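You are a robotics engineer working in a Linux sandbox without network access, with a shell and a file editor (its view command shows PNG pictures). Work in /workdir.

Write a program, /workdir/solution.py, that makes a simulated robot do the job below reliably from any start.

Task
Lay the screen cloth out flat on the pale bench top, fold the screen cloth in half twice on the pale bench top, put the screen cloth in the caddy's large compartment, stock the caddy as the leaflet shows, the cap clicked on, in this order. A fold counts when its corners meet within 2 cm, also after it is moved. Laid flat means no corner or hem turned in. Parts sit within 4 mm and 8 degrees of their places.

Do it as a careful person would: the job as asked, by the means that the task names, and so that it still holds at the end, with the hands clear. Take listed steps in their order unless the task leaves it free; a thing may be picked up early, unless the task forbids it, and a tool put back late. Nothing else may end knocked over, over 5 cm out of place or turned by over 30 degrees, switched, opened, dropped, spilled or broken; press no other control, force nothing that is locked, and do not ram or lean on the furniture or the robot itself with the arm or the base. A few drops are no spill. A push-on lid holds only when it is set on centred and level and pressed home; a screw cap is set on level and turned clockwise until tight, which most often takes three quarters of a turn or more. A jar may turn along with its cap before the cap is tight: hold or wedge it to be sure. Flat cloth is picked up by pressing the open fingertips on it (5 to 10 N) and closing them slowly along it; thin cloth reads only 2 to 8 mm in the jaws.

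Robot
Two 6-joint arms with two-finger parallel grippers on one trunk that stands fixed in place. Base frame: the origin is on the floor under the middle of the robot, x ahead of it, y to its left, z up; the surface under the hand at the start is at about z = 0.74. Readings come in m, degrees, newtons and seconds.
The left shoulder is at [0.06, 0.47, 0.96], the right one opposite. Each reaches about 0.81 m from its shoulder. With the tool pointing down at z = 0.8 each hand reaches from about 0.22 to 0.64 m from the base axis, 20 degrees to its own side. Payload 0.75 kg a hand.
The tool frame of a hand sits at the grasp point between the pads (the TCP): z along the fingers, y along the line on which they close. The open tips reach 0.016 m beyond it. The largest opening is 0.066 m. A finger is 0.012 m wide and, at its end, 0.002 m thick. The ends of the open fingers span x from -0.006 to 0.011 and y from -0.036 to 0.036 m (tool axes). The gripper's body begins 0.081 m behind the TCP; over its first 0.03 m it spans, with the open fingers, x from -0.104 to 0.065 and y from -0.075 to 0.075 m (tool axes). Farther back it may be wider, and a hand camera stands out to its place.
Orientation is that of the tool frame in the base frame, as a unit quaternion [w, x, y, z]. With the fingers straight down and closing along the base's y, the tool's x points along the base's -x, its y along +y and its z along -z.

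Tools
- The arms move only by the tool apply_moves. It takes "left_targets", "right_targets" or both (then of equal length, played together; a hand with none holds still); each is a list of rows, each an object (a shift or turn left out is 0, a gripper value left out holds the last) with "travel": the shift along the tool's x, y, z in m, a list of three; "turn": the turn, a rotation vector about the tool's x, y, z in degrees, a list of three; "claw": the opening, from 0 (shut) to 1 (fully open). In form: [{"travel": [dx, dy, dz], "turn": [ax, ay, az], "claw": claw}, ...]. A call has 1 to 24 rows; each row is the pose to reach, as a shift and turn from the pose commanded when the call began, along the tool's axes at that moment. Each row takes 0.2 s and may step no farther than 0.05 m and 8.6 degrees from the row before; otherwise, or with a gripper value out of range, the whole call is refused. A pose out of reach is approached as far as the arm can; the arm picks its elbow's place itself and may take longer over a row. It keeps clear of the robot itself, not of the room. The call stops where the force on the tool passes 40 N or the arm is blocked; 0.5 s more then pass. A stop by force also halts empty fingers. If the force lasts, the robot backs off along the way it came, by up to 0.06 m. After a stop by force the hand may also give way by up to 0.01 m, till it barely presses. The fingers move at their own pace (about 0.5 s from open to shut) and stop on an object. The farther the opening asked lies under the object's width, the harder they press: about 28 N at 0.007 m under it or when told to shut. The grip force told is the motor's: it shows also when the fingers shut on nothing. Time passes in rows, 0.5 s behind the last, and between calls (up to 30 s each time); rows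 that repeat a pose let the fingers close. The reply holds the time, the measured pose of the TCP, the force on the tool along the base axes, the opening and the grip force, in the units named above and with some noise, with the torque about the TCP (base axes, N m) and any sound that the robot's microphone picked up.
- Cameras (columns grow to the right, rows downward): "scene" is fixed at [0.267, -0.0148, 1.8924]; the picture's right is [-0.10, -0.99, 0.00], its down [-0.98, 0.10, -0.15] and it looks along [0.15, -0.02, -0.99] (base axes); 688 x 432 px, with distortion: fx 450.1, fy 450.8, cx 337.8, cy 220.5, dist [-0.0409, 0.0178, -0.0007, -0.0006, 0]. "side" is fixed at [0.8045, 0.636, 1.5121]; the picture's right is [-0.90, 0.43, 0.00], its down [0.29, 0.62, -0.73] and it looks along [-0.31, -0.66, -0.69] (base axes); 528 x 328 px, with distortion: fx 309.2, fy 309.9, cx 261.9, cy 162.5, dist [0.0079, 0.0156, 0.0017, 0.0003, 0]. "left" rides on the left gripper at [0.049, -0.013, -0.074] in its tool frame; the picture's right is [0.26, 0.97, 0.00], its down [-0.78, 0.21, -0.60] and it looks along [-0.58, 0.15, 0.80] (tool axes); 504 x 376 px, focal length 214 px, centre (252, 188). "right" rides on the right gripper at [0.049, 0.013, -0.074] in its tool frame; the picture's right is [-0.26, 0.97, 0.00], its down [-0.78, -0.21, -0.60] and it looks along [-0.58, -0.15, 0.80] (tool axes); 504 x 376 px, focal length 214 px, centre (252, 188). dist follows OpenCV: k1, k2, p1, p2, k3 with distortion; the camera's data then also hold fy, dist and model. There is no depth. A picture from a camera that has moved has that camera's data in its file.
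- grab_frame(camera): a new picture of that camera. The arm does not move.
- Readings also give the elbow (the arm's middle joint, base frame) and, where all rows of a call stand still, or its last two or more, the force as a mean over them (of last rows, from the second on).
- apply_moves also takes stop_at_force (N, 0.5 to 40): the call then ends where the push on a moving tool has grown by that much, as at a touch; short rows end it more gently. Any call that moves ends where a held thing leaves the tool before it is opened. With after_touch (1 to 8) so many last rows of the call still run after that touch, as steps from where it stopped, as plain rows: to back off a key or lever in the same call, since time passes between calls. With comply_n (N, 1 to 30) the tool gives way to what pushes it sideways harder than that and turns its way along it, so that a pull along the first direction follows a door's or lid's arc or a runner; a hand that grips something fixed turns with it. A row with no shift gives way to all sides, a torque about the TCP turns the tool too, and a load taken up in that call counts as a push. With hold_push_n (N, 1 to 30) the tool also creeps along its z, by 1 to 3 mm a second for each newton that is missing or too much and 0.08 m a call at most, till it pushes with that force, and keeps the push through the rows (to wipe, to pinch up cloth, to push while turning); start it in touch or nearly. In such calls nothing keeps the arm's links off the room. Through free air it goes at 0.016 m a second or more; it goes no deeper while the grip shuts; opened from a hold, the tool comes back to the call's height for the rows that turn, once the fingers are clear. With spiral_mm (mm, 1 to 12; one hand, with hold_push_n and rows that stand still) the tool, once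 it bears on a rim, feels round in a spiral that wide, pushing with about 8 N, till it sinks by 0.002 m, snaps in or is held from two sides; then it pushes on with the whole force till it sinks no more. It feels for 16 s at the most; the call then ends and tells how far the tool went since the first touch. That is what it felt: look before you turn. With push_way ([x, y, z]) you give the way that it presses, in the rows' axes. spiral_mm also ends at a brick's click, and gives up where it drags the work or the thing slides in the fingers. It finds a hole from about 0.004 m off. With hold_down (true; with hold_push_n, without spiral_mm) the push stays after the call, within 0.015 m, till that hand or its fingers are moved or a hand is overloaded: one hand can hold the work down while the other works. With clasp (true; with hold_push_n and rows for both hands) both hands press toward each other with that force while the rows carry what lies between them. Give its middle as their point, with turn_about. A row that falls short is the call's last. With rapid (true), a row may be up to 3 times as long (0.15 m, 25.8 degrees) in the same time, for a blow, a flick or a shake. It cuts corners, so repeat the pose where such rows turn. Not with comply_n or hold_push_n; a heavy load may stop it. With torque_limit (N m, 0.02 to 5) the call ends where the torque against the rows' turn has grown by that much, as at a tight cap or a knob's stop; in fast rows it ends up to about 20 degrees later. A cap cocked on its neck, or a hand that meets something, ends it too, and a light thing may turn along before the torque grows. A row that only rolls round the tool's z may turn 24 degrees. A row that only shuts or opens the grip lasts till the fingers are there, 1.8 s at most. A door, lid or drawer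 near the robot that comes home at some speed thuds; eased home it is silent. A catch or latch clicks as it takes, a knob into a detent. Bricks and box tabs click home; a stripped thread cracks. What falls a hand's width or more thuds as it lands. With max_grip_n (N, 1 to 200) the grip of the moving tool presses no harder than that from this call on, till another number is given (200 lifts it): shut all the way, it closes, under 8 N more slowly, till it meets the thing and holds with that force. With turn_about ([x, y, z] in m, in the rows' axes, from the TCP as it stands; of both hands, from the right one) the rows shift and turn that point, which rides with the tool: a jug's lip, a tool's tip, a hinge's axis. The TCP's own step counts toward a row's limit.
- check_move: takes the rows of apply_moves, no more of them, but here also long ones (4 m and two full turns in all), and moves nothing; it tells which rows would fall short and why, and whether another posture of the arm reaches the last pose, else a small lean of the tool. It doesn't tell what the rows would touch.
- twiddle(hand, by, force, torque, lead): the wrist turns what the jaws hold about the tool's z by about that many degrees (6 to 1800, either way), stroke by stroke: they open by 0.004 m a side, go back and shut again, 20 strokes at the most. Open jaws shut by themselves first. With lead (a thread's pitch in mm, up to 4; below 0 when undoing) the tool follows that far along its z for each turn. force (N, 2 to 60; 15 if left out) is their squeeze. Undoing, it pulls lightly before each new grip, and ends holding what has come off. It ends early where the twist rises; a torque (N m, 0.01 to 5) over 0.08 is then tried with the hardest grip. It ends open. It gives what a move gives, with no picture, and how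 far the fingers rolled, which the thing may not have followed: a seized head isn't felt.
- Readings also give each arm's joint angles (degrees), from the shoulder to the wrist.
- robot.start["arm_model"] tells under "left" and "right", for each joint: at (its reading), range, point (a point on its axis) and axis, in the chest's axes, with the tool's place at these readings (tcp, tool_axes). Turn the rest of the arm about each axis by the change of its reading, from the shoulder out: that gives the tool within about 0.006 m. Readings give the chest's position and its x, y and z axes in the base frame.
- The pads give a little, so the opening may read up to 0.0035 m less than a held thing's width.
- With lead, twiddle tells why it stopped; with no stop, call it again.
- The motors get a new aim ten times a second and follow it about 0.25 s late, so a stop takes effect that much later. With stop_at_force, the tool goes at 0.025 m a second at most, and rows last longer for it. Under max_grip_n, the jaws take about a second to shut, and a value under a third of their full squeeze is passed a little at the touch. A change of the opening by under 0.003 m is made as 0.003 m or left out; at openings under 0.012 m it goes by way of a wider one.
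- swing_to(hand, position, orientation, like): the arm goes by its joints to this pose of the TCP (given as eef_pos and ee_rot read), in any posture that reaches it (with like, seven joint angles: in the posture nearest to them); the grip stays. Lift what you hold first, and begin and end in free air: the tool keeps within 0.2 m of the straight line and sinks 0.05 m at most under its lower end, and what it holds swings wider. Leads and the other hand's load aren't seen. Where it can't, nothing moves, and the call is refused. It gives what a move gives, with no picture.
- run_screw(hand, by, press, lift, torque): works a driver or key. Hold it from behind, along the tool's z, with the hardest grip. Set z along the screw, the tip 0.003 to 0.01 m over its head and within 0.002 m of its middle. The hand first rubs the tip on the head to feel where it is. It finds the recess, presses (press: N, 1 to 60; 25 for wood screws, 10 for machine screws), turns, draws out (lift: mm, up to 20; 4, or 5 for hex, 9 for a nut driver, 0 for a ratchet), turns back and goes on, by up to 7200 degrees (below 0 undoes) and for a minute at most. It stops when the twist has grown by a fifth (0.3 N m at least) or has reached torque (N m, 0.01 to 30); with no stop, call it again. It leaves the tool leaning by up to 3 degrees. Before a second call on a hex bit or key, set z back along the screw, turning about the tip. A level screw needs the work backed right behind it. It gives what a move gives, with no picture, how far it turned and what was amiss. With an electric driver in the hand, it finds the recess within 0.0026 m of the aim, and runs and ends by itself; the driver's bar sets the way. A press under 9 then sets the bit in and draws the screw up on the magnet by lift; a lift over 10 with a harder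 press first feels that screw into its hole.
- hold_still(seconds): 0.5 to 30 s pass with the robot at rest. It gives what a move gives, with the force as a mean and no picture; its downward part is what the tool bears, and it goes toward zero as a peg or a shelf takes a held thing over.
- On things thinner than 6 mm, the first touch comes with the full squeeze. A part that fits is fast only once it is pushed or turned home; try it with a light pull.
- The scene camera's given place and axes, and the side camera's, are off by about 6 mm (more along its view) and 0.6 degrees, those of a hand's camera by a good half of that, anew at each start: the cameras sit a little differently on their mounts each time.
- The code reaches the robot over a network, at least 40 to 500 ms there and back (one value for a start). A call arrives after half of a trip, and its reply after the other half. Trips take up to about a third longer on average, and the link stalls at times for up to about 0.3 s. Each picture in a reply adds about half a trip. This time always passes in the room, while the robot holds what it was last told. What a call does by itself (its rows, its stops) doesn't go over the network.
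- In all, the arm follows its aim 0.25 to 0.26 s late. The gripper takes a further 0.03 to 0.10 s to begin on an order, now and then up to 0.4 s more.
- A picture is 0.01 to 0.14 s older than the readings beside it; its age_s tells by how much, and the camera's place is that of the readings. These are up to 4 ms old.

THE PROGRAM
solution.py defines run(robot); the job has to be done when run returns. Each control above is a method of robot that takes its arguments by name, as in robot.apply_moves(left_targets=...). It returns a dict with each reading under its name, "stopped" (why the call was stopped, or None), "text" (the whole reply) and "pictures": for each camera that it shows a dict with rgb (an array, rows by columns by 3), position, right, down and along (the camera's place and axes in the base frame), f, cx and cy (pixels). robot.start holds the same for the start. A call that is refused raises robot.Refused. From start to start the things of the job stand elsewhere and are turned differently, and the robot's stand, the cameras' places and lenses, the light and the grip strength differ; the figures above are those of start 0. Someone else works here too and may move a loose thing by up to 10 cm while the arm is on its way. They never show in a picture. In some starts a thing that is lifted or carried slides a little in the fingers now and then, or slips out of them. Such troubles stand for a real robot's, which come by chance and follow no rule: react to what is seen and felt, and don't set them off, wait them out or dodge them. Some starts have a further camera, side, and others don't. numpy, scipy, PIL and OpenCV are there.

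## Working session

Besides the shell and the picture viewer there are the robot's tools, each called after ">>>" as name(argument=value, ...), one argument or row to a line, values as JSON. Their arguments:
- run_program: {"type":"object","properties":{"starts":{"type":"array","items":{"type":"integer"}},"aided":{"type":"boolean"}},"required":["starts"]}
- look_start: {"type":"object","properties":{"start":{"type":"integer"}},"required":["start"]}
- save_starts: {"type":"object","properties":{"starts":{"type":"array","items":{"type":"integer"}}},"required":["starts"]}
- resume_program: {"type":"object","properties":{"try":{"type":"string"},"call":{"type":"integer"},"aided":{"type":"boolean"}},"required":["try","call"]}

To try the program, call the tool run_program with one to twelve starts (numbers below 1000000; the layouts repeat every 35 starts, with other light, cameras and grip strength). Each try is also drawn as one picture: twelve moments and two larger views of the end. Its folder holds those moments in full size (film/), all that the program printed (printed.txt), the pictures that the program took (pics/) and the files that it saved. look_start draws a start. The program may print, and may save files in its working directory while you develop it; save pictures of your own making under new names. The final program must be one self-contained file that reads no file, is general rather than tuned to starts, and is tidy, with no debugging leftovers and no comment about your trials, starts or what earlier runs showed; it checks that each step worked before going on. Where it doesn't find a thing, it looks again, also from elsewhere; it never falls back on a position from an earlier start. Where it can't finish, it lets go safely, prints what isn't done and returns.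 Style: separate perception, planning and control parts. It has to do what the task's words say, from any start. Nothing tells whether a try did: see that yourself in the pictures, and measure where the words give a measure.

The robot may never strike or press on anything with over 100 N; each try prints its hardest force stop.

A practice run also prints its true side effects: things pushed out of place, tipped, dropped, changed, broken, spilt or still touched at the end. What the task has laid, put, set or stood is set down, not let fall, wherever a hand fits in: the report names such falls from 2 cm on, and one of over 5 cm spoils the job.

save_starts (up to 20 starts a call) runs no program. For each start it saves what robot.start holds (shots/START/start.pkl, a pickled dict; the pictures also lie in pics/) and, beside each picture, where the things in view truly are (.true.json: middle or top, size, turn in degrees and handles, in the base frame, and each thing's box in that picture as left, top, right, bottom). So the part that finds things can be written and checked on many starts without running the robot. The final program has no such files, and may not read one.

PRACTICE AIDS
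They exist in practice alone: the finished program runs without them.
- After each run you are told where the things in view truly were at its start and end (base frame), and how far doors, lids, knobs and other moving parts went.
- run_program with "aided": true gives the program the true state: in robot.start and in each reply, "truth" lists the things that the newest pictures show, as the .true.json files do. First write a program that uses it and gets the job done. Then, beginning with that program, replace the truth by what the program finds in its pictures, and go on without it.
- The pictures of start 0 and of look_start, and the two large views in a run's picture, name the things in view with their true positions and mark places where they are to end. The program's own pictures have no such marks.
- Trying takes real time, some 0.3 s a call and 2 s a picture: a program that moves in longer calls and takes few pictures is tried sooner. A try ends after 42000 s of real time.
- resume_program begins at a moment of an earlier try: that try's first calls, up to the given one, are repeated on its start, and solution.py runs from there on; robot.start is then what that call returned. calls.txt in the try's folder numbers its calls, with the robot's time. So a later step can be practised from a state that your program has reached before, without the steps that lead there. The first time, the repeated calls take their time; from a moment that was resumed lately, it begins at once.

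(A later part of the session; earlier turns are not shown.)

View /workdir/view/a.png

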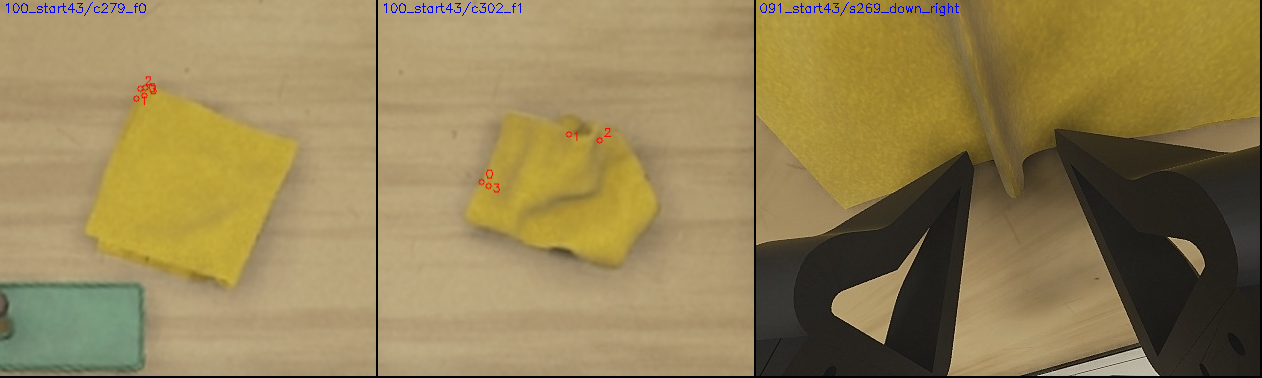

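```bash
cd /workdir/runs; for r in 084 083 082 066 067; do grep -h -A1 "carry plan" ${r}_start*/log.txt 2>/dev/null | grep hold | sed 's/.*hold//' | tr -d '[] ' | sort | uniq -c | tr '\n' ';'; echo; done; grep -l "carry plan" 07*_start*/log.txt 08[0-3]*/log.txt | head -30; cd ../dev; python3 sum6.py 084
```

```text
      1 0.003;      3 0.0036;      2 0.0038;      2 0.0039;      1 0.004;      2 0.0041;      1 0.0042;      1 0.0043;      3 0.0046;      2 0.0047;      1 0.0049;      2 0.005;      1 0.0067;
      1 0.0036;      1 0.0042;

      1 0.0035;      1 0.0038;      1 0.0046;      1 0.0048;      1 0.005;
      1 0.0029;      1 0.0035;      1 0.0036;      1 0.0037;      3 0.0039;      1 0.004;      1 0.0041;      1 0.0043;      1 0.0044;      1 0.005;
072_start52/log.txt
073_start52/log.txt
074_start52/log.txt
077_start52/log.txt
083_start45/log.txt
41 | FLAT@654 FLAT@734 F1+10 F2+14>14 C+17 AGAIN@889 FLAT@1914 FLAT@2046 F1-44
43 | FLAT@424 FLAT@480 F1+4 F2-15>14 FLAT@1387 FLAT@1440 F1+6 F2-167>167 FLAT@1757 FLAT@1833 F1+6 F2-240>240
44 | FLAT@637 FLAT@718 F1+7 F2+10>10 C+10 AGAIN@860 FLAT@1256 FLAT@1368 F1-29
46 | FLAT@635 FLAT@696 F1+12 F2+21>20 C+18 AGAIN@852 FLAT@1265 FLAT@1325 F1+5 F2+14>13 C+16 ALL STOCKED@2019
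47 | FLAT@643 FLAT@727 F1+8 F2+19>19 C+17 AGAIN@876 FLAT@1824 FLAT@1878 F1+12 F2+13>12 C+14
48 | FLAT@649 FLAT@703 F1+13 F2+16>17 C+18 AGAIN@849 FLAT@1380 FLAT@1432 F1+6 F2-138>138
50 | FLAT@694 FLAT@776 F1-22 FLAT@2026 FLAT@2081 F1+19 F2+26>26 C+27
51 | FLAT@1410 FLAT@1490 F1+6 F2-61>61 FLAT@2020 FLAT@2079 F1+5 F2+14>14 C+14
56 | FLAT@1500 FLAT@1555 F1+16 F2-25>22
59 | FLAT@933 FLAT@996 F1-10 FLAT@2056 FLAT@2121 F1-4
64 | FLAT@984 FLAT@1067 F1+12 F2+16>17 C+18 ALL STOCKED@1653
67 | FLAT@892 FLAT@954 F1+8 F2-48>48
```

```bash
cd /workdir/dev; cat > e2.py <<'E'
from ed import *
cut('src/64_fold_jobs.py','''    look_at_cloth(rig, bench)
    mid_hook(bench)  #D
    if lies_folded(bench.cloth, 2, leeway=0.01)''','''    scoop(rig, "right"''','''

def draw_by_spine(rig, bench, stations):
    closing, path = needed(plan_spine_draw(rig.errors["right"], bench, stations, rig.arms["right"].misses))
''')
sub('src/64_fold_jobs.py',
('def put_in_caddy(','''def even_out(rig, bench):
    draw_by_spine(rig, bench, UP_TO_CADDY)
    look_at_cloth(rig, bench)
    mid_hook(bench)  #D
    if lies_folded(bench.cloth, 2) and not lay_corner(rig, bench, direction(bench.caddy.yaw + 45), FOLDED_RISE, strokes=1):
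        raise Mishap("the top corner stands off the others")


def put_in_caddy('''),
('''    ("fold it in half again", fold_again, lambda bench: lies_folded(bench.cloth, 2) and lies_clear(bench)),
''','''    ("fold it in half again", fold_again, lambda bench: lies_folded(bench.cloth, 2, leeway=0.01)),
    ("make its corners meet", even_out, lambda bench: lies_folded(bench.cloth, 2) and lies_clear(bench)),
'''))
sub('src/34_plan_folds.py',("def plan_spine_draw(errors, bench, stations):","def plan_spine_draw(errors, bench, stations, tries):"),
("(0.024 - out) * inward","(0.024 + 0.005 * min(tries, 2) - out) * inward"))
rep('51_cloth_skills.py','''    check_hold(rig, [side], FOUR_LAYERS)''','''    arm = rig.arms[side]
    arm.misses = arm.misses + 1 if arm.width < FOUR_LAYERS else 0
    film(rig, "scoop", [side, "side"])  #D
    check_hold(rig, [side], FOUR_LAYERS)''')
E
python3 e2.py
cat > t24.py <<'E'
FILM+=['scoop','stroke']
def run(robot):
    rig=begin(robot,'084_start43/st2_255.pkl'); USE_TRUTH[0]=True
    global FOLDED_RISE,FOUR_LAYERS
    FOLDED_RISE=0.003; FOUR_LAYERS=0.001
    try:
        bench=Bench(rig.look('scene',2)); bench.fold_faces=rig.extra['faces']; setup(bench); tr('start')
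        fold_again(rig,bench); look_at_cloth(rig,bench); layers(bench,ORD[0]); even_out(rig,bench)
    except Exception: log(traceback.format_exc())
    put_down_anyhow(rig,bench); look_at_cloth(rig,bench); layers(bench,ORD[0]); log(lies_folded(bench.cloth,2))
    log('real',time.time()-T0)
def mid_hook(bench): layers(bench,ORD[0])
E
python3 build.py dbg.py x3.py t24.py
```

```text
(no output)
```

>>> resume_program(
  try="084_start43",
  call=255,
  aided=true,
)

```text
start 43: the program ran to its end; ended at 599 s after 41 calls; force stops 0; side effects: none; picture: runs/101_start43/film.png
truly, at the start (base frame, m): screen cloth middle [0.482, 0.129, 0.761], its own corners [[0.588, 0.13, 0.752], [0.52, 0.164, 0.741], [0.427, 0.138, 0.741], [0.501, 0.018, 0.776]], 23% lying open; pale bench top top [0.595, -0.19, 0.74], turned 90.0 degrees; caddy's large compartment top [0.414, -0.485, 0.744], turned -90.0 degrees; screen cleaner middle [0.449, 0.195, 0.799], turned -136.0 degrees; dusting brush middle [0.28, 0.135, 0.8], turned -90.0 degrees; swab tube middle [0.308, 0.28, 0.785], turned 4.0 degrees; air bulb middle [0.377, 0.016, 0.801], turned 172.0 degrees; pump cap middle [0.275, 0.024, 0.759], turned -177.0 degrees; supplies tray middle [0.28, 0.13, 0.749], turned -90.0 degrees
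truly, at the end (base frame, m): screen cloth middle [0.405, -0.235, 0.746], its own corners [[0.463, -0.162, 0.742], [0.455, -0.155, 0.741], [0.467, -0.154, 0.748], [0.471, -0.158, 0.748]], 26% lying open; pale bench top top [0.595, -0.19, 0.74], turned 90.0 degrees; caddy's large compartment top [0.414, -0.485, 0.744], turned -90.0 degrees; screen cleaner middle [0.457, 0.364, 0.799], turned -92.0 degrees; dusting brush middle [0.28, 0.134, 0.8], turned -90.0 degrees; swab tube middle [0.308, 0.28, 0.785], turned 4.0 degrees; air bulb middle [0.414, 0.245, 0.801], turned -157.0 degrees; pump cap middle [0.355, 0.362, 0.755], turned 110.0 degrees; supplies tray middle [0.28, 0.129, 0.749], turned -90.0 degrees
```

```bash
cd /workdir/dev; cut -c1-220 ../runs/101_start43/log.txt; rm -f ../view/a.png; python3 z.py 3 '101_start43/s*scoop*.jpg' '101_start43/s*peek*.jpg' '101_start43/s*stroke*.jpg' '101_start43/c*.pkl'
```

```text
[257 t517] TR start u [ 146  146 -149 -151] v [142 139 132 136] z [2 1 7 9] max 297 xy 297 top 0.751 w [0.0315, 0.0315]
[257 t517] site [393.0, -90.5] -107 cost 0.7
[257 t517] tipped right 45
[257 t517] tipped left 15
[257 t517] F2 plan [384.5, -45.7] -27 [30, -7] [[338.0, -73.7], [448.0, -107.3]] -107
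[261 t528] bear {'left': ([3.6, -2.5, 7.5], 2.9, [-3.0, 8.0, 8.0])}
[262 t529] bear {'left': ([4.2, -3.6, 10.2], 3.2, [-3.0, 7.0, 10.0])}
[263 t532] pinched {'left': ([384.5, -45.7], -27, 30, 0.0027, [6.9, -4.3, 0.7], 9, 0)}
[264 t534] hold [0.0027]
[270 t549] hold [0.0027, 0.0038]
[280 t570] f0 corners [[493, -13, 742], [490, -2, 741], [504, -6, 748], [504, -14, 747]] gaps [11, 14, 12, 16, 19, 8] open 0.27 top 0.769 
[280 t570] f0 area 0.255 sides [136.7, 143.6, 140.7, 141.5] bulge [15.4, 5.9, 2.7, 4.4] miss [19.2, 3.6, 2.6, 5.9] 
[280 t570] LAYERS u [139 147 150 143] v [52 44 59 62] z [2 1 8 7] max 19 top 0.769 share 1.02 [151.4, 159.7]
[280 t570] carry plan [379.7, -109.3] -119 25
[286 t584] scoop corners [[494, -8, 742], [491, 3, 741], [503, -2, 748], [504, -7, 748]] gaps [11, 12, 12, 15, 18, 5] open 0.25 top 0.772 
[286 t584] hold [0.0034]
[293 t596] f1 corners [[463, -162, 742], [455, -155, 741], [467, -154, 748], [471, -158, 748]] gaps [11, 11, 11, 14, 18, 6] open 0.26 top 0.77 
[293 t596] f1 area 0.259 sides [138.4, 146.1, 134.6, 147.1] bulge [3.5, 16.0, 2.6, 3.9] miss [5.8, 16.7, 5.8, 3.0] 
[293 t596] LAYERS u [146 154 154 150] v [56 48 60 64] z [2 1 8 8] max 18 top 0.77 share 1.04 [155.2, 157.7]
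[296 t599] f2 corners [[463, -162, 742], [455, -155, 741], [467, -154, 748], [471, -158, 748]] gaps [11, 11, 11, 14, 18, 6] open 0.26 top 0.77 
[296 t599] f2 area 0.260 sides [138.5, 144.6, 136.8, 146.6] bulge [3.8, 15.6, 4.0, 4.2] miss [5.2, 16.8, 6.3, 3.0] 
[296 t599] LAYERS u [146 153 154 149] v [57 50 62 65] z [2 1 8 8] max 18 top 0.77 share 1.04 [155.5, 157.9]
[296 t599] False
[296 t599] real 108.78490352630615
```

View /workdir/view/a.png

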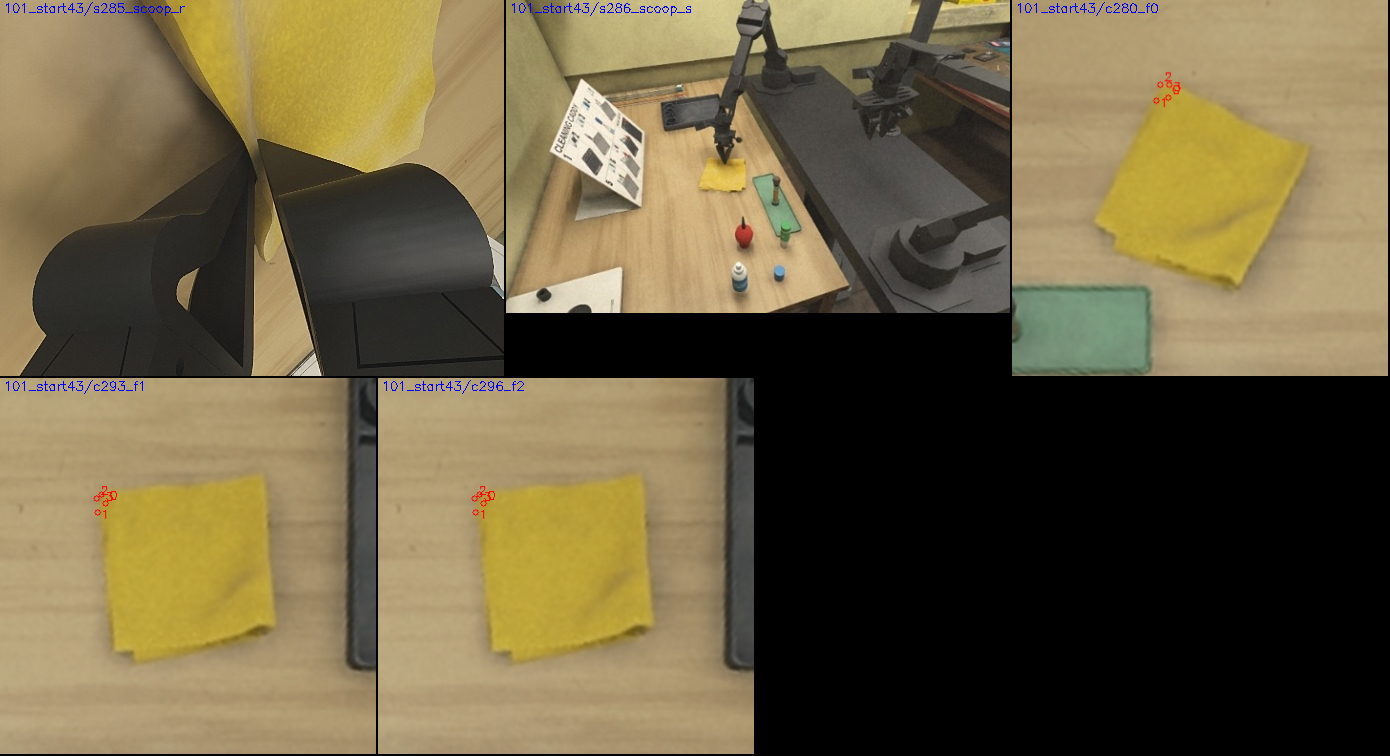

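```bash
cd /workdir/dev; python3 - <<'E'
from ed import *
rep('34_plan_folds.py',"RIDGE_LIFT = 0.035 ","RIDGE_LIFT = 0.03  ")
sub('dev/t24.py',("even_out(rig,bench)","draw_by_spine(rig,bench,UP_TO_CADDY); look_at_cloth(rig,bench); layers(bench,ORD[0]); log(lies_folded(bench.cloth,2)); lay_corner(rig,bench,direction(45),0.003,1)"))
E
python3 build.py dbg.py x3.py t24.py
```

```text
(no output)
```

>>> resume_program(
  try="084_start43",
  call=255,
  aided=true,
)

```text
start 43: the program ran to its end; ended at 647 s after 62 calls; force stops 0; side effects: none; picture: runs/102_start43/film.png
truly, at the start (base frame, m): screen cloth middle [0.482, 0.129, 0.761], its own corners [[0.588, 0.13, 0.752], [0.52, 0.164, 0.741], [0.427, 0.138, 0.741], [0.501, 0.018, 0.776]], 23% lying open; pale bench top top [0.595, -0.19, 0.74], turned 90.0 degrees; caddy's large compartment top [0.414, -0.485, 0.744], turned -90.0 degrees; screen cleaner middle [0.449, 0.195, 0.799], turned -136.0 degrees; dusting brush middle [0.28, 0.135, 0.8], turned -90.0 degrees; swab tube middle [0.308, 0.28, 0.785], turned 4.0 degrees; air bulb middle [0.377, 0.016, 0.801], turned 172.0 degrees; pump cap middle [0.275, 0.024, 0.759], turned -177.0 degrees; supplies tray middle [0.28, 0.13, 0.749], turned -90.0 degrees
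truly, at the end (base frame, m): screen cloth middle [0.409, -0.221, 0.745], its own corners [[0.469, -0.147, 0.741], [0.463, -0.142, 0.741], [0.474, -0.142, 0.744], [0.469, -0.15, 0.746]], 27% lying open; pale bench top top [0.595, -0.19, 0.74], turned 90.0 degrees; caddy's large compartment top [0.414, -0.485, 0.744], turned -90.0 degrees; screen cleaner middle [0.457, 0.364, 0.799], turned -92.0 degrees; dusting brush middle [0.28, 0.134, 0.8], turned -90.0 degrees; swab tube middle [0.308, 0.28, 0.785], turned 4.0 degrees; air bulb middle [0.414, 0.245, 0.801], turned -157.0 degrees; pump cap middle [0.355, 0.362, 0.755], turned 110.0 degrees; supplies tray middle [0.28, 0.129, 0.749], turned -90.0 degrees
```

```bash
cd /workdir/dev; cut -c1-220 ../runs/102_start43/log.txt; rm -f ../view/a.png; python3 z.py 3 '102_start43/s*peek*.jpg' '102_start43/s*stroke*.jpg' '102_start43/c*_f[012].pkl'
```

```text
[257 t517] TR start u [ 146  146 -149 -151] v [142 139 132 136] z [2 1 7 9] max 297 xy 297 top 0.751 w [0.0315, 0.0315]
[257 t517] site [393.0, -90.5] -107 cost 0.7
[257 t517] tipped right 45
[257 t517] tipped left 15
[257 t517] F2 plan [384.5, -45.7] -27 [30, -7] [[338.0, -73.7], [448.0, -107.3]] -107
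[261 t528] bear {'left': ([4.2, -2.7, 8.2], 2.9, [-3.0, 7.0, 10.0])}
[262 t531] pinched {'left': ([384.5, -45.7], -27, 30, 0.0027, [5.3, -3.9, 0.6], 7, 0)}
[263 t532] hold [0.0027]
[269 t548] hold [0.0027, 0.0042]
[279 t568] f0 corners [[493, 4, 741], [490, 11, 741], [500, 7, 746], [500, 2, 747]] gaps [8, 9, 9, 12, 15, 5] open 0.27 top 0.766 
[279 t568] f0 area 0.260 sides [143.3, 141.4, 144.7, 138.4] bulge [16.2, 4.6, 2.6, 3.9] miss [16.3, 5.9, 2.0, 4.8] 
[279 t568] LAYERS u [146 151 152 147] v [54 48 59 61] z [1 1 6 7] max 15 top 0.766 share 1.04 [154.8, 158.1]
[279 t568] carry plan [383.9, -106.9] -114 40
[285 t582] scoop corners [[494, 8, 741], [491, 15, 741], [502, 12, 746], [502, 7, 747]] gaps [8, 10, 10, 12, 15, 5] open 0.26 top 0.767 
[285 t582] hold [0.0034]
[292 t594] f1 corners [[467, -150, 741], [461, -145, 741], [471, -145, 747], [474, -149, 747]] gaps [8, 9, 9, 12, 15, 5] open 0.27 top 0.764 
[292 t594] f1 area 0.267 sides [150.8, 135.5, 142.1, 148.3] bulge [12.3, 5.2, 3.9, 3.9] miss [5.7, 13.2, 5.3, 3.2] 
[292 t594] LAYERS u [150 156 155 151] v [59 54 64 66] z [1 1 7 7] max 15 top 0.764 share 1.07 [156.4, 157.5]
[292 t594] False
[295 t601] RISE 1.5 true [1.0, 1.0, 7.0, 7.0] share 0.27
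[303 t622] stroke corners [[469, -146, 741], [463, -142, 741], [475, -141, 742], [465, -153, 746]] gaps [7, 8, 9, 12, 12, 16] open 0.27 top 0.764 
[304 t624] DID K
[309 t632] f2 corners [[469, -147, 741], [463, -142, 741], [474, -142, 744], [469, -150, 746]] gaps [8, 8, 6, 11, 11, 10] open 0.27 top 0.764 
[309 t632] f2 area 0.268 sides [138.6, 146.2, 144.5, 147.8] bulge [4.7, 13.5, 3.8, 5.2] miss [6.4, 14.2, 5.6, 2.9] 
[312 t640] RISE -12.5 true [1.0, 1.0, 4.0, 6.0] share 0.27
[317 t647] f3 corners [[469, -147, 741], [463, -142, 741], [474, -142, 744], [469, -150, 746]] gaps [8, 8, 6, 11, 11, 10] open 0.27 top 0.764 
[317 t647] f3 area 0.268 sides [141.8, 144.9, 143.4, 147.3] bulge [5.8, 12.4, 3.0, 4.6] miss [6.2, 14.2, 5.3, 2.6] 
[317 t647] LAYERS u [150 155 155 147] v [60 54 65 60] z [1 1 4 6] max 11 top 0.764 share 1.07 [155.7, 159.6]
[317 t647] False
[317 t647] real 151.87074947357178
```

View /workdir/view/a.png

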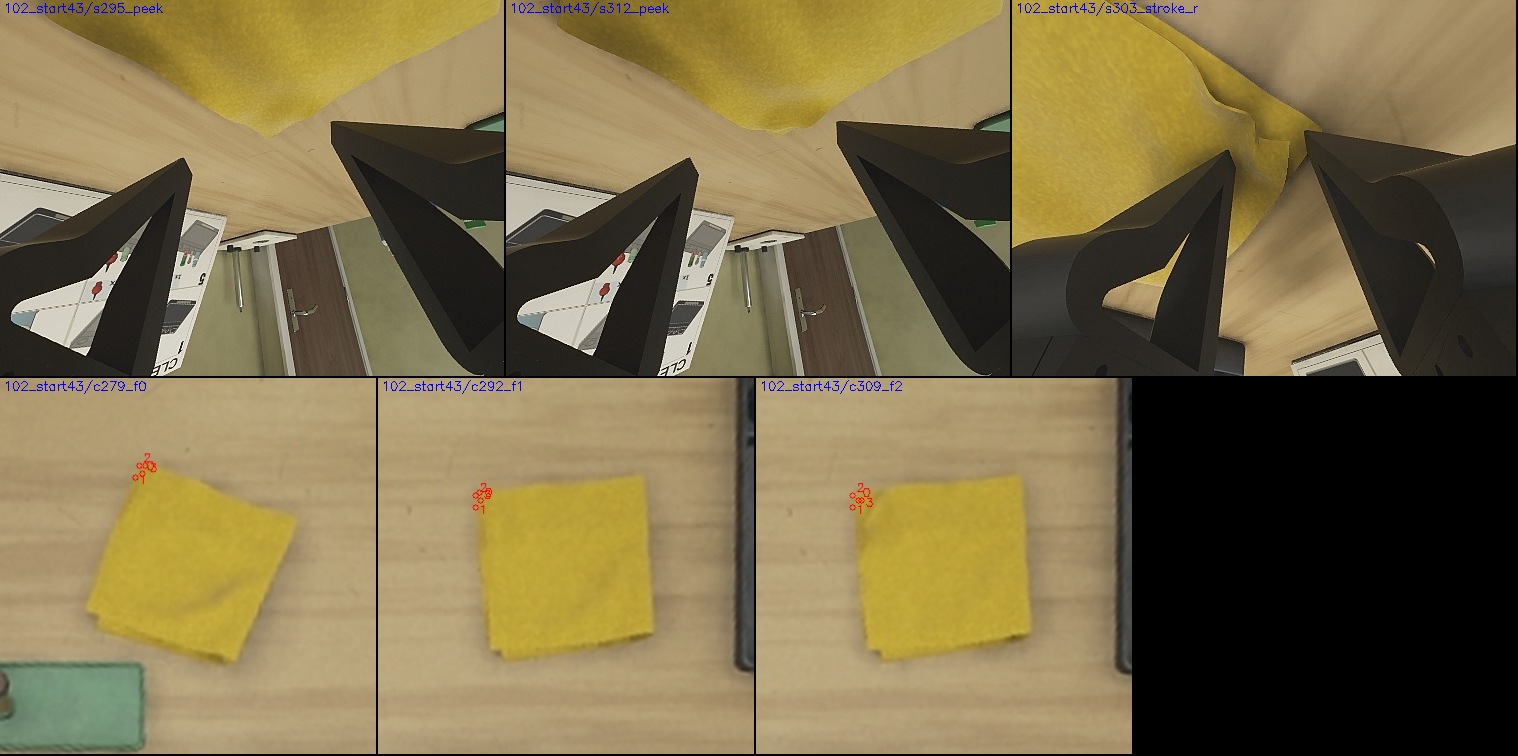

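```bash
cd /workdir/dev; cat > a51.py <<'E'
from a23 import *
rows=[]
for f in glob.glob('/workdir/runs/*_start*/c*.pkl'):
    r=int(f.split('/')[3][:3])
    if r<64: continue
    d=pickle.load(open(f,'rb')); o=Outline(d['outline'])
    if not 0.21<o.share<0.31 or 'screen cloth' not in d['truth']: continue
    if not lies_folded(o,2,0.014): continue
    T=d['truth']['screen cloth']; C=np.array(T['own_corners'])*1000
    F=o.full_corners(); k=(F@direction(35)).argmax(); F=np.roll(F,-k,0)   # far-left, near-left, near-right, far-right
    s=length(F-np.roll(F,-1,0))*1000-147; dg=length(F[:2]-F[2:])*1000-207.9; miss=-o.depth(F)*1000
    lee=next(l for l in np.arange(-0.006,0.0151,0.0005) if lies_folded(o,2,l))*1000
    rows.append((lee,f[14:-4],length(C[:,None]-C[None]).max(),length((C[:,None]-C[None])[...,:2]).max(),C[:,2].max()-C[:,2].min(),s,dg,miss,o.share*4,1000*T['top_z']-740,length(o.middle-d['caddy'][0])<0.1))
rows.sort(key=lambda r:r[0]); I=lambda a:' '.join('%3.0f'%x for x in a); seen=set()
pickle.dump(rows,open('f2rows.pkl','wb'))
for r in rows:
    key=(r[1][:11],round(r[2]),r[10])
    if key in seen or r[10]: continue
    seen.add(key); print('%4.1f %-21s gap %3.0f xy %3.0f dz %2.0f | %s | %s | %s | %.2f top %.0f'%(*r[:5],I(r[5]),I(r[6]),I(r[7]),r[8],r[9]))
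E
python3 a51.py
```

```text
-5.5 084_start48/c364_f17  gap  16 xy  13 dz 12 |   2  -2  -3   3 |  -4   4 |   2   5   2   5 | 1.01 top 21
-5.0 067_start42/c380_f19  gap  17 xy  17 dz  3 |   1   0  -0   3 |   1   1 |   5   3   5   2 | 1.01 top 17
-5.0 067_start49/c310_f10  gap  21 xy  17 dz 17 |   2   2  -2   5 |   4   1 |   5   4   5   1 | 1.03 top 18
-5.0 084_start46/c583_f34  gap  14 xy  10 dz 11 |   1   4   1   5 |   3   4 |   6   6   5   2 | 1.03 top 14
-5.0 083_start45/c530_f4   gap  16 xy  16 dz 13 |   1  -0   2   2 |  -0   4 |   3   3   4   2 | 1.02 top 14
-5.0 084_start44/c367_f20  gap  10 xy  10 dz  4 |   2  -2  -0   4 |  -1   4 |   5   4   2   4 | 1.01 top 14
-5.0 084_start47/c830_f55  gap  13 xy   9 dz 11 |  -1  -0  -2   3 |  -4   4 |   3   5  -0   3 | 1.00 top 15
-4.5 067_start42/c390_f20  gap  13 xy  12 dz  4 |   2  -1   0   6 |   1   3 |   6   3   4   4 | 1.01 top 16
-4.5 084_start41/c379_f19  gap  14 xy  14 dz 12 |   2   1  -0   2 |  -1   4 |   6   7   4   3 | 1.01 top 19
-4.5 084_start46/c329_f16  gap  21 xy  13 dz 17 |   4   1   0   4 |   3   4 |   7   5   4   5 | 1.03 top 21
-4.5 077_start52/c215_f0   gap  14 xy   9 dz 11 |  -1   0   1   4 |  -2   5 |   3   4   3   3 | 1.01 top 14
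-4.5 084_start48/c375_f18  gap  17 xy  15 dz 12 |   0   1  -0   6 |   1   3 |   3   4   3   4 | 1.03 top 18
-4.0 084_start47/c841_f56  gap  12 xy   8 dz 11 |  -1  -0  -2   4 |  -5   5 |   2   5  -0   4 | 1.01 top 14
-4.0 084_start51/c953_f61  gap  14 xy  13 dz  8 |   1   1   1   2 |  -2   5 |   7   6   3   5 | 1.01 top 18
-3.5 084_start64/c563_f26  gap  17 xy   7 dz 16 |   3   4   0   4 |   2   6 |   4   3   3   3 | 1.03 top 17
-3.0 085_start43/c295_f0   gap  17 xy  17 dz  6 |   6   4  -4   5 |   4   4 |   5   8   7   0 | 1.03 top 22
-3.0 065_start20/c265_f0   gap  14 xy  13 dz  6 |   4  -1  -1   7 |   4   2 |   8   5   6   2 | 1.03 top 17
-3.0 084_start46/c594_f35  gap  13 xy   9 dz 11 |   3   3  -1   7 |   2   6 |   6   7   3   5 | 1.03 top 15
-3.0 084_start47/c356_f18  gap  19 xy  14 dz 14 |   3   3  -1   6 |   1   6 |   6   7   2   3 | 1.02 top 19
-2.5 077_start52/c226_f1   gap  12 xy   9 dz 11 |   0   2   0   8 |   0   7 |   4   5   3   4 | 1.02 top 14
-2.5 066_start32/c403_f14  gap  29 xy  28 dz 19 |   5  -0   1   4 |   1   5 |   4   9   4   3 | 1.02 top 23
-2.0 084_start64/c552_f25  gap  16 xy   8 dz 15 |   4   0   2   6 |   1   7 |   5   4   1   5 | 1.03 top 17
-2.0 067_start52/c463_f21  gap  23 xy  22 dz  5 |   8   0  -2   5 |   6   1 |   8   4   3   0 | 1.03 top 15
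-2.0 066_start26/c532_f23  gap  24 xy  12 dz 21 |  -0  -3   2   8 |   3   2 |   9   5   6   5 | 1.02 top 24
-2.0 067_start38/c449_f23  gap  25 xy  25 dz 11 |   2  -2   2   8 |   3   4 |   6   2   5   6 | 1.01 top 28
-2.0 067_start57/c674_f39  gap  17 xy  17 dz  6 |  -1   3  -0   2 |  -1   4 |   2   9   4   5 | 1.01 top 23
-1.5 067_start38/c459_f24  gap  24 xy  24 dz 10 |   0  -1   3   9 |   1   7 |   4   3   4   8 | 1.02 top 27
-1.0 084_start50/c961_f64  gap  26 xy  26 dz 18 |   7  -1   1   6 |   2   7 |  10   4   3   6 | 1.03 top 19
-1.0 084_start46/c340_f17  gap  20 xy  13 dz 17 |   4   1   0   9 |   3   7 |   7   7   3   7 | 1.04 top 21
-1.0 066_start23/c539_f27  gap  14 xy  12 dz  8 |   9  -4  -1   9 |   5   4 |   8   8   6   1 | 1.05 top 18
-0.5 064_start20/c264_f0   gap  14 xy  14 dz  6 |   5  -2   1   9 |   7   2 |  11   5   6   3 | 1.03 top 16
 0.0 084_start56/c731_f39  gap  25 xy  24 dz 17 |   3   3  -8  -0 |  -8   5 |   5  11   7   1 | 0.98 top 24
 0.0 066_start27/c348_f11  gap  14 xy  13 dz  8 |   7  -0  -1   7 |   6   3 |  11   3   4   4 | 1.03 top 12
 0.0 068_start52/c233_f0   gap  33 xy  32 dz 15 |   7   3  -1   7 |   3   8 |   5  11   3   2 | 1.05 top 23
 0.5 085_start43/c306_f1   gap  15 xy  15 dz  6 |   6   7  -2  10 |   5  10 |   7  10  10   2 | 1.05 top 19
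 0.5 067_start52/c477_f23  gap  21 xy  21 dz  4 |   6   1  -0  11 |   5   8 |   6   6   2   5 | 1.03 top 16
 1.0 084_start43/c290_f12  gap  14 xy  13 dz  7 |   9   5  -1   6 |   3  10 |   6  12   6   2 | 1.06 top 23
 1.5 067_start57/c661_f38  gap  21 xy  21 dz  6 |  12   1  -4  11 |   3  11 |  10   8   4   6 | 1.05 top 13
 2.0 100_start43/c279_f0   gap  14 xy  13 dz  6 |  12  -1  -4   6 |  -1  10 |   6  12   5   2 | 1.03 top 26
 2.0 067_start38/c1070_f68 gap  28 xy  28 dz 23 |  -4   2  -0  12 |   3   4 |   9   8   6   4 | 1.03 top 24
 2.5 084_start56/c742_f40  gap  22 xy  19 dz 17 |   3   2  -4   6 |  -6  11 |   7  14   4   4 | 1.01 top 21
 2.5 067_start48/c320_f15  gap  15 xy  14 dz  6 |   4  -1  -2  13 |   8   2 |  11   4   4   4 | 1.03 top 17
 2.5 067_start48/c306_f13  gap  16 xy  15 dz  6 |   4  -3  -1  13 |   9   0 |  12   2   6   3 | 1.04 top 17
 3.5 084_start43/c279_f11  gap  15 xy  13 dz  6 |  12  -2  -2   6 |  -1  11 |   6  15   4   3 | 1.04 top 24
 4.0 102_start43/c292_f1   gap  15 xy  14 dz  6 |  12   5  -0   9 |   5  13 |   6  13   5   3 | 1.07 top 24
 4.0 067_start54/c696_f37  gap  20 xy  20 dz  2 |  14 -10  -0   9 |  -2  10 |   9  15   4   4 | 1.02 top 26
 4.5 102_start43/c317_f3   gap  11 xy  11 dz  5 |  14   5   1   6 |   5  14 |   7  14   6   2 | 1.07 top 24
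 5.0 068_start52/c244_f1   gap  16 xy  13 dz  9 |  10   0  -3  10 |  -2  14 |   4  15   2   5 | 1.05 top 18
 5.5 101_start43/c296_f2   gap  18 xy  16 dz  7 |  14   4  -6   6 |  -1  14 |   6  17   6   3 | 1.04 top 30
 5.5 067_start38/c1083_f70 gap  29 xy  27 dz 24 |  -0   2   1  16 |   4   9 |  10  10   6   6 | 1.04 top 25
 5.5 067_start39/c936_f51  gap  34 xy  27 dz 24 |  -2  -3   1  16 |   7   2 |  14   2   5   3 | 1.03 top 26
 7.0 067_start54/c710_f39  gap  15 xy  15 dz  3 |  17  -3  -0   8 |  -0  16 |   8  18   2   5 | 1.04 top 20
 9.0 101_start43/c280_f0   gap  19 xy  18 dz  7 |  19  -1  -7   2 |  -4  13 |   6  20   4   3 | 1.02 top 29
 9.5 073_start52/c228_f1   gap  26 xy  24 dz  9 |   8   0   1  20 |  11   9 |  16   7   3   7 | 1.07 top 26
10.5 066_start25/c334_f10  gap  37 xy  37 dz  5 |   1   7  -3  21 |  11   8 |   9   9  10   3 | 1.07 top 21
11.0 073_start52/c217_f0   gap  25 xy  25 dz  9 |   5  -1   3  21 |  11   9 |  14  11   4   5 | 1.07 top 27
12.5 067_start48/c704_f40  gap  40 xy  40 dz 11 | -16  19  -6  23 |  12   4 |   6   2   4   5 | 1.15 top 18
13.0 067_start42/c654_f38  gap  55 xy  55 dz  6 |  -6 -22   4  23 | -11   7 |   5  -0   7   7 | 0.98 top 30
14.0 086_start43/c303_f0   gap  65 xy  65 dz  4 |  24  -6  -8  -1 |  -6  11 |   4  14   1   2 | 1.10 top 23
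```

```bash
cd /workdir/dev; cat > a52.py <<'E'
from a23 import *
for run,ns in (('067_start52',(463,)),('067_start38',(449,)),('067_start57',(661,)),('084_start50',(961,)),('066_start32',(403,)),('084_start56',(731,)),('067_start54',(696,))):
    fs=sorted(glob.glob('/workdir/runs/%s/c*.pkl'%run),key=lambda f:int(re.search(r'/c(\d+)',f)[1])); i=[int(re.search(r'/c(\d+)',f)[1]) for f in fs].index(ns[0])
    print(run); last=None
    for f in fs[i-4:i+5]:
        d=pickle.load(open(f,'rb')); o=Outline(d['outline']); C=np.array(d['truth']['screen cloth']['own_corners']); F=o.full_corners(); out=[]
        if last is not None and abs(C-last).max()<0.002: continue
        last=C
        for c in C:
            k=length(F-c[:2]).argmin(); a,b=unit(F[k]-F[k-1]),unit(F[k]-F[k-3]); out.append('(%3.0f %3.0f %2.0f)'%(1000*(c[:2]-F[k])@a,1000*(c[:2]-F[k])@b,1000*c[2]-740))
        print('  ',f.split('/')[-1][:-4].ljust(10),'%.2f'%o.share,*out,'gap',np.sort(length(C[:,None]-C[None])[np.triu_indices(4,1)]*1000).round()[[1,5]],'miss',lib.mm(-o.depth(F)))
E
python3 a52.py
```

```text
067_start52
   c385_f17   0.99 ( -1   5  1) ( -1  -1  1) (  4  -1  4) ( -9 -10  1) gap [282. 419.] miss [1, 3, 1, 11]
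   c395_f18   0.99 ( -1   4  1) ( -1  -1  1) (  3  -1  4) (  0  -1  1) gap [292. 419.] miss [1, 3, 1, 5]
   c415_f20   0.50 ( -1   4  2) ( -4   2  1) ( -1   3  2) (  0  -5  4) gap [  8. 300.] miss [3, 3, 3, 2]
   c463_f21   0.26 ( -5  -9  7) ( -1 -12  4) ( -4  -2  8) (-20  -1  9) gap [ 7. 23.] miss [4, 3, 0, 8]
   c474_f22   0.26 ( -6  -7  8) ( -2 -11  4) ( -3  -3  8) (-19  -1  8) gap [ 8. 21.] miss [6, 6, 2, 5]
   c493_f24   0.39 ( 31 -31  6) (-66 -25  1) (-62 -13 -111) (-57 -14 10) gap [154. 301.] miss [1, 6, 75, 32]
   c515_f25   0.77 ( 12  -4  7) (-70  -3  3) (-16  -1  1) (-14 -14  1) gap [231. 381.] miss [7, 8, 0, 4]
067_start38
   c376_f19   0.98 (  0  -0  4) ( -9 -11 13) ( -2   3  3) (  4   3  1) gap [285. 414.] miss [11, 4, 1, 4]
   c386_f20   0.99 ( -0   0  4) ( -3  -1  9) ( -2   3  3) (  4   2  1) gap [292. 414.] miss [3, 4, 1, 4]
   c406_f22   0.50 (  1   2  2) ( -1  -1  1) ( -3   2  5) (  3   1  3) gap [  5. 297.] miss [3, 3, 1, 4]
   c449_f23   0.25 ( -6  -3 18) ( -5  -5 18) (-10  -4 25) (-30  -6 14) gap [ 8. 25.] miss [2, 5, 6, 6]
   c459_f24   0.26 ( -3  -3 20) ( -2  -6 19) ( -9  -3 25) (-26  -5 15) gap [ 8. 24.] miss [4, 3, 4, 8]
   c470_f25   0.25 (  3   1 10) (  3  -2 11) ( -5  -0 16) ( -3   2  5) gap [ 8. 11.] miss [3, 4, 4, 7]
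   c489_f27   0.35 ( 10   5 -65) (-26 -125 26) (  4  -1 13) (163 -173 10) gap [176. 361.] miss [21, 1, 5, 3]
067_start57
   c581_f34   0.99 ( -3   7  1) (-14  -6  8) (  5  -8  2) (  7   1  2) gap [293. 412.] miss [4, 3, 7, 2]
   c599_f35   0.51 (  9  -8  1) ( -3  -9  1) ( -1  -9  8) (  7  -4  4) gap [  7. 296.] miss [5, 3, 4, 3]
   c647_f36   0.25 (  7 -16  6) (  5  -9 10) ( -6  -0  3) ( -2 -12  9) gap [ 9. 21.] miss [7, 4, 5, 11]
   c658_f37   0.26 (  8 -12  6) (  6  -5 10) ( -6   3  4) ( -1  -8  9) gap [ 8. 21.] miss [9, 8, 3, 5]
   c674_f39   0.25 ( 13  -8  4) (  9  -4  5) ( -2   2  2) (  7   4  8) gap [ 9. 17.] miss [2, 9, 4, 5]
   c687_f40   0.19 (-44  -2  1) (-19 -20  3) (-48  -2  1) ( 23  -4  1) gap [68. 80.] miss [10, 14, 39, -1]
   c703_f41   0.29 (-26 -64  1) (  6 -18  1) (-37 -139  1) ( 29  -7 21) gap [ 80. 286.] miss [5, 254, 24, 1]
   c731_f42   0.44 (-24   4  1) ( -7   5 15) (  0   3  3) (-30 -15  3) gap [242. 381.] miss [32, 3, 21, 17]
084_start50
   c900_f60   0.98 ( -1  -2  1) ( -9  -2 13) (  1   4  6) ( -2   4  1) gap [285. 411.] miss [6, 3, 5, 3]
   c911_f61   0.98 ( -2  -2  1) ( -8  -5 13) (  2   4  6) ( -2   4  1) gap [284. 411.] miss [6, 4, 4, 2]
   c921_f62   0.97 ( -2  -1  1) ( -7  -5 14) (  1   7  3) ( -2   4  1) gap [284. 410.] miss [6, 3, 5, 2]
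   c936_f63   0.50 ( -2   2  1) (-13  -3 16) (  0   5 14) ( -6  -0 11) gap [ 19. 299.] miss [2, 7, 3, 6]
   c961_f64   0.26 ( -3  -4  2) (-14 -14 19) (-20   4  1) (-17 -22  1) gap [20. 26.] miss [4, 3, 6, 10]
   c972_f65   0.26 ( -4  -6  4) (-16 -15 20) (-18   3  1) (-16 -23  1) gap [21. 26.] miss [10, 5, 2, 4]
   c983_f66   0.25 ( -0  -5 11) (-12 -18 23) ( -9   2  5) ( -3 -10  5) gap [13. 27.] miss [5, 3, 3, 6]
066_start32
   c320_f10   0.98 (  0  -2  1) ( -7 -12 10) ( -0  -1 12) (  1   2  1) gap [283. 412.] miss [0, 2, 10, 3]
   c330_f11   0.98 ( -0  -2  2) ( -2  -6 11) (  2  -3 12) (  1   2  1) gap [287. 412.] miss [0, 3, 5, 2]
   c353_f13   0.50 ( -2   0  1) ( -7 -11 12) (  1  -2 14) (  1   1  1) gap [ 17. 298.] miss [2, 3, 5, 3]
   c403_f14   0.26 ( -2  -3  5) (-23 -15  1) ( -5  -3 20) (  2  -3  9) gap [13. 29.] miss [9, 4, 3, 4]
   c414_f15   0.25 (  2  -3 11) ( -1  -5  5) ( -3  -4 22) (  3  -3 13) gap [ 7. 17.] miss [5, 6, 3, 4]
084_start56
   c668_f35   0.99 ( -1  -0  1) ( -1   1  1) (  1  -1  5) (  4  -3  6) gap [289. 415.] miss [6, 3, 1, 3]
   c679_f36   0.98 ( -5  -5  1) (  1   1  1) (  1  -3  5) (  4  -3  6) gap [282. 413.] miss [11, 1, 3, 3]
   c689_f37   0.98 ( -5  -7  1) ( -0   1  1) (  1  -2  6) (  1  -3  1) gap [280. 407.] miss [11, 2, 2, 7]
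   c705_f38   0.49 ( -2 -18  4) ( -4  -5 14) ( -0   0  2) ( -1  -8  7) gap [ 16. 295.] miss [8, 3, 4, 8]
   c731_f39   0.24 ( -5 -16  8) ( -1  -7 18) (  4 -11  3) (-18   1  1) gap [14. 25.] miss [11, 7, 1, 5]
   c742_f40   0.25 ( -7 -12  8) ( -1  -5 18) (  3 -10  4) (-14  -0  1) gap [14. 22.] miss [7, 14, 4, 4]
   c760_f42   0.29 ( 16 -19  7) (-82   5  5) (-18 -35  5) (-81 -75 31) gap [ 68. 327.] miss [37, 0, 132, 17]
   c783_f43   0.56 ( 13  16 16) ( -7 -11 18) (  7   9  4) (-42 -126 13) gap [148. 397.] miss [-4, 14, -2, 12]
067_start54
   c616_f33   0.96 ( -2   7  1) ( -5   4  1) ( -2  -7  1) (  6  -0  2) gap [288. 419.] miss [4, 2, 6, 2]
   c628_f34   1.00 ( -0   7  1) ( -5   3  1) ( -0  -7  1) (  5  -1  1) gap [295. 420.] miss [3, 4, 4, 2]
   c648_f36   0.50 ( -5   6  1) ( -3   6  2) ( -6  -5  2) ( -5  -9  1) gap [  4. 297.] miss [2, 1, 2, 3]
   c696_f37   0.25 (-11 -20  1) (-27 -16  1) (-11  -7  3) ( -7 -16  2) gap [10. 20.] miss [15, 4, 4, 9]
   c707_f38   0.26 ( -2 -23  2) (-13 -18  1) ( -8  -9  4) ( -4 -17  4) gap [ 9. 15.] miss [8, 18, 2, 5]
   c726_f40   0.44 (  3   2  1) (-153   8 13) ( -1 -10  6) (-108 -40  1) gap [167. 387.] miss [0, 2, 144, 13]
   c749_f41   0.44 ( 20 -15 11) (257 -207  1) (  2  10  4) (-213 254  9) gap [241. 415.] miss [42, 21, 28, 44]
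```

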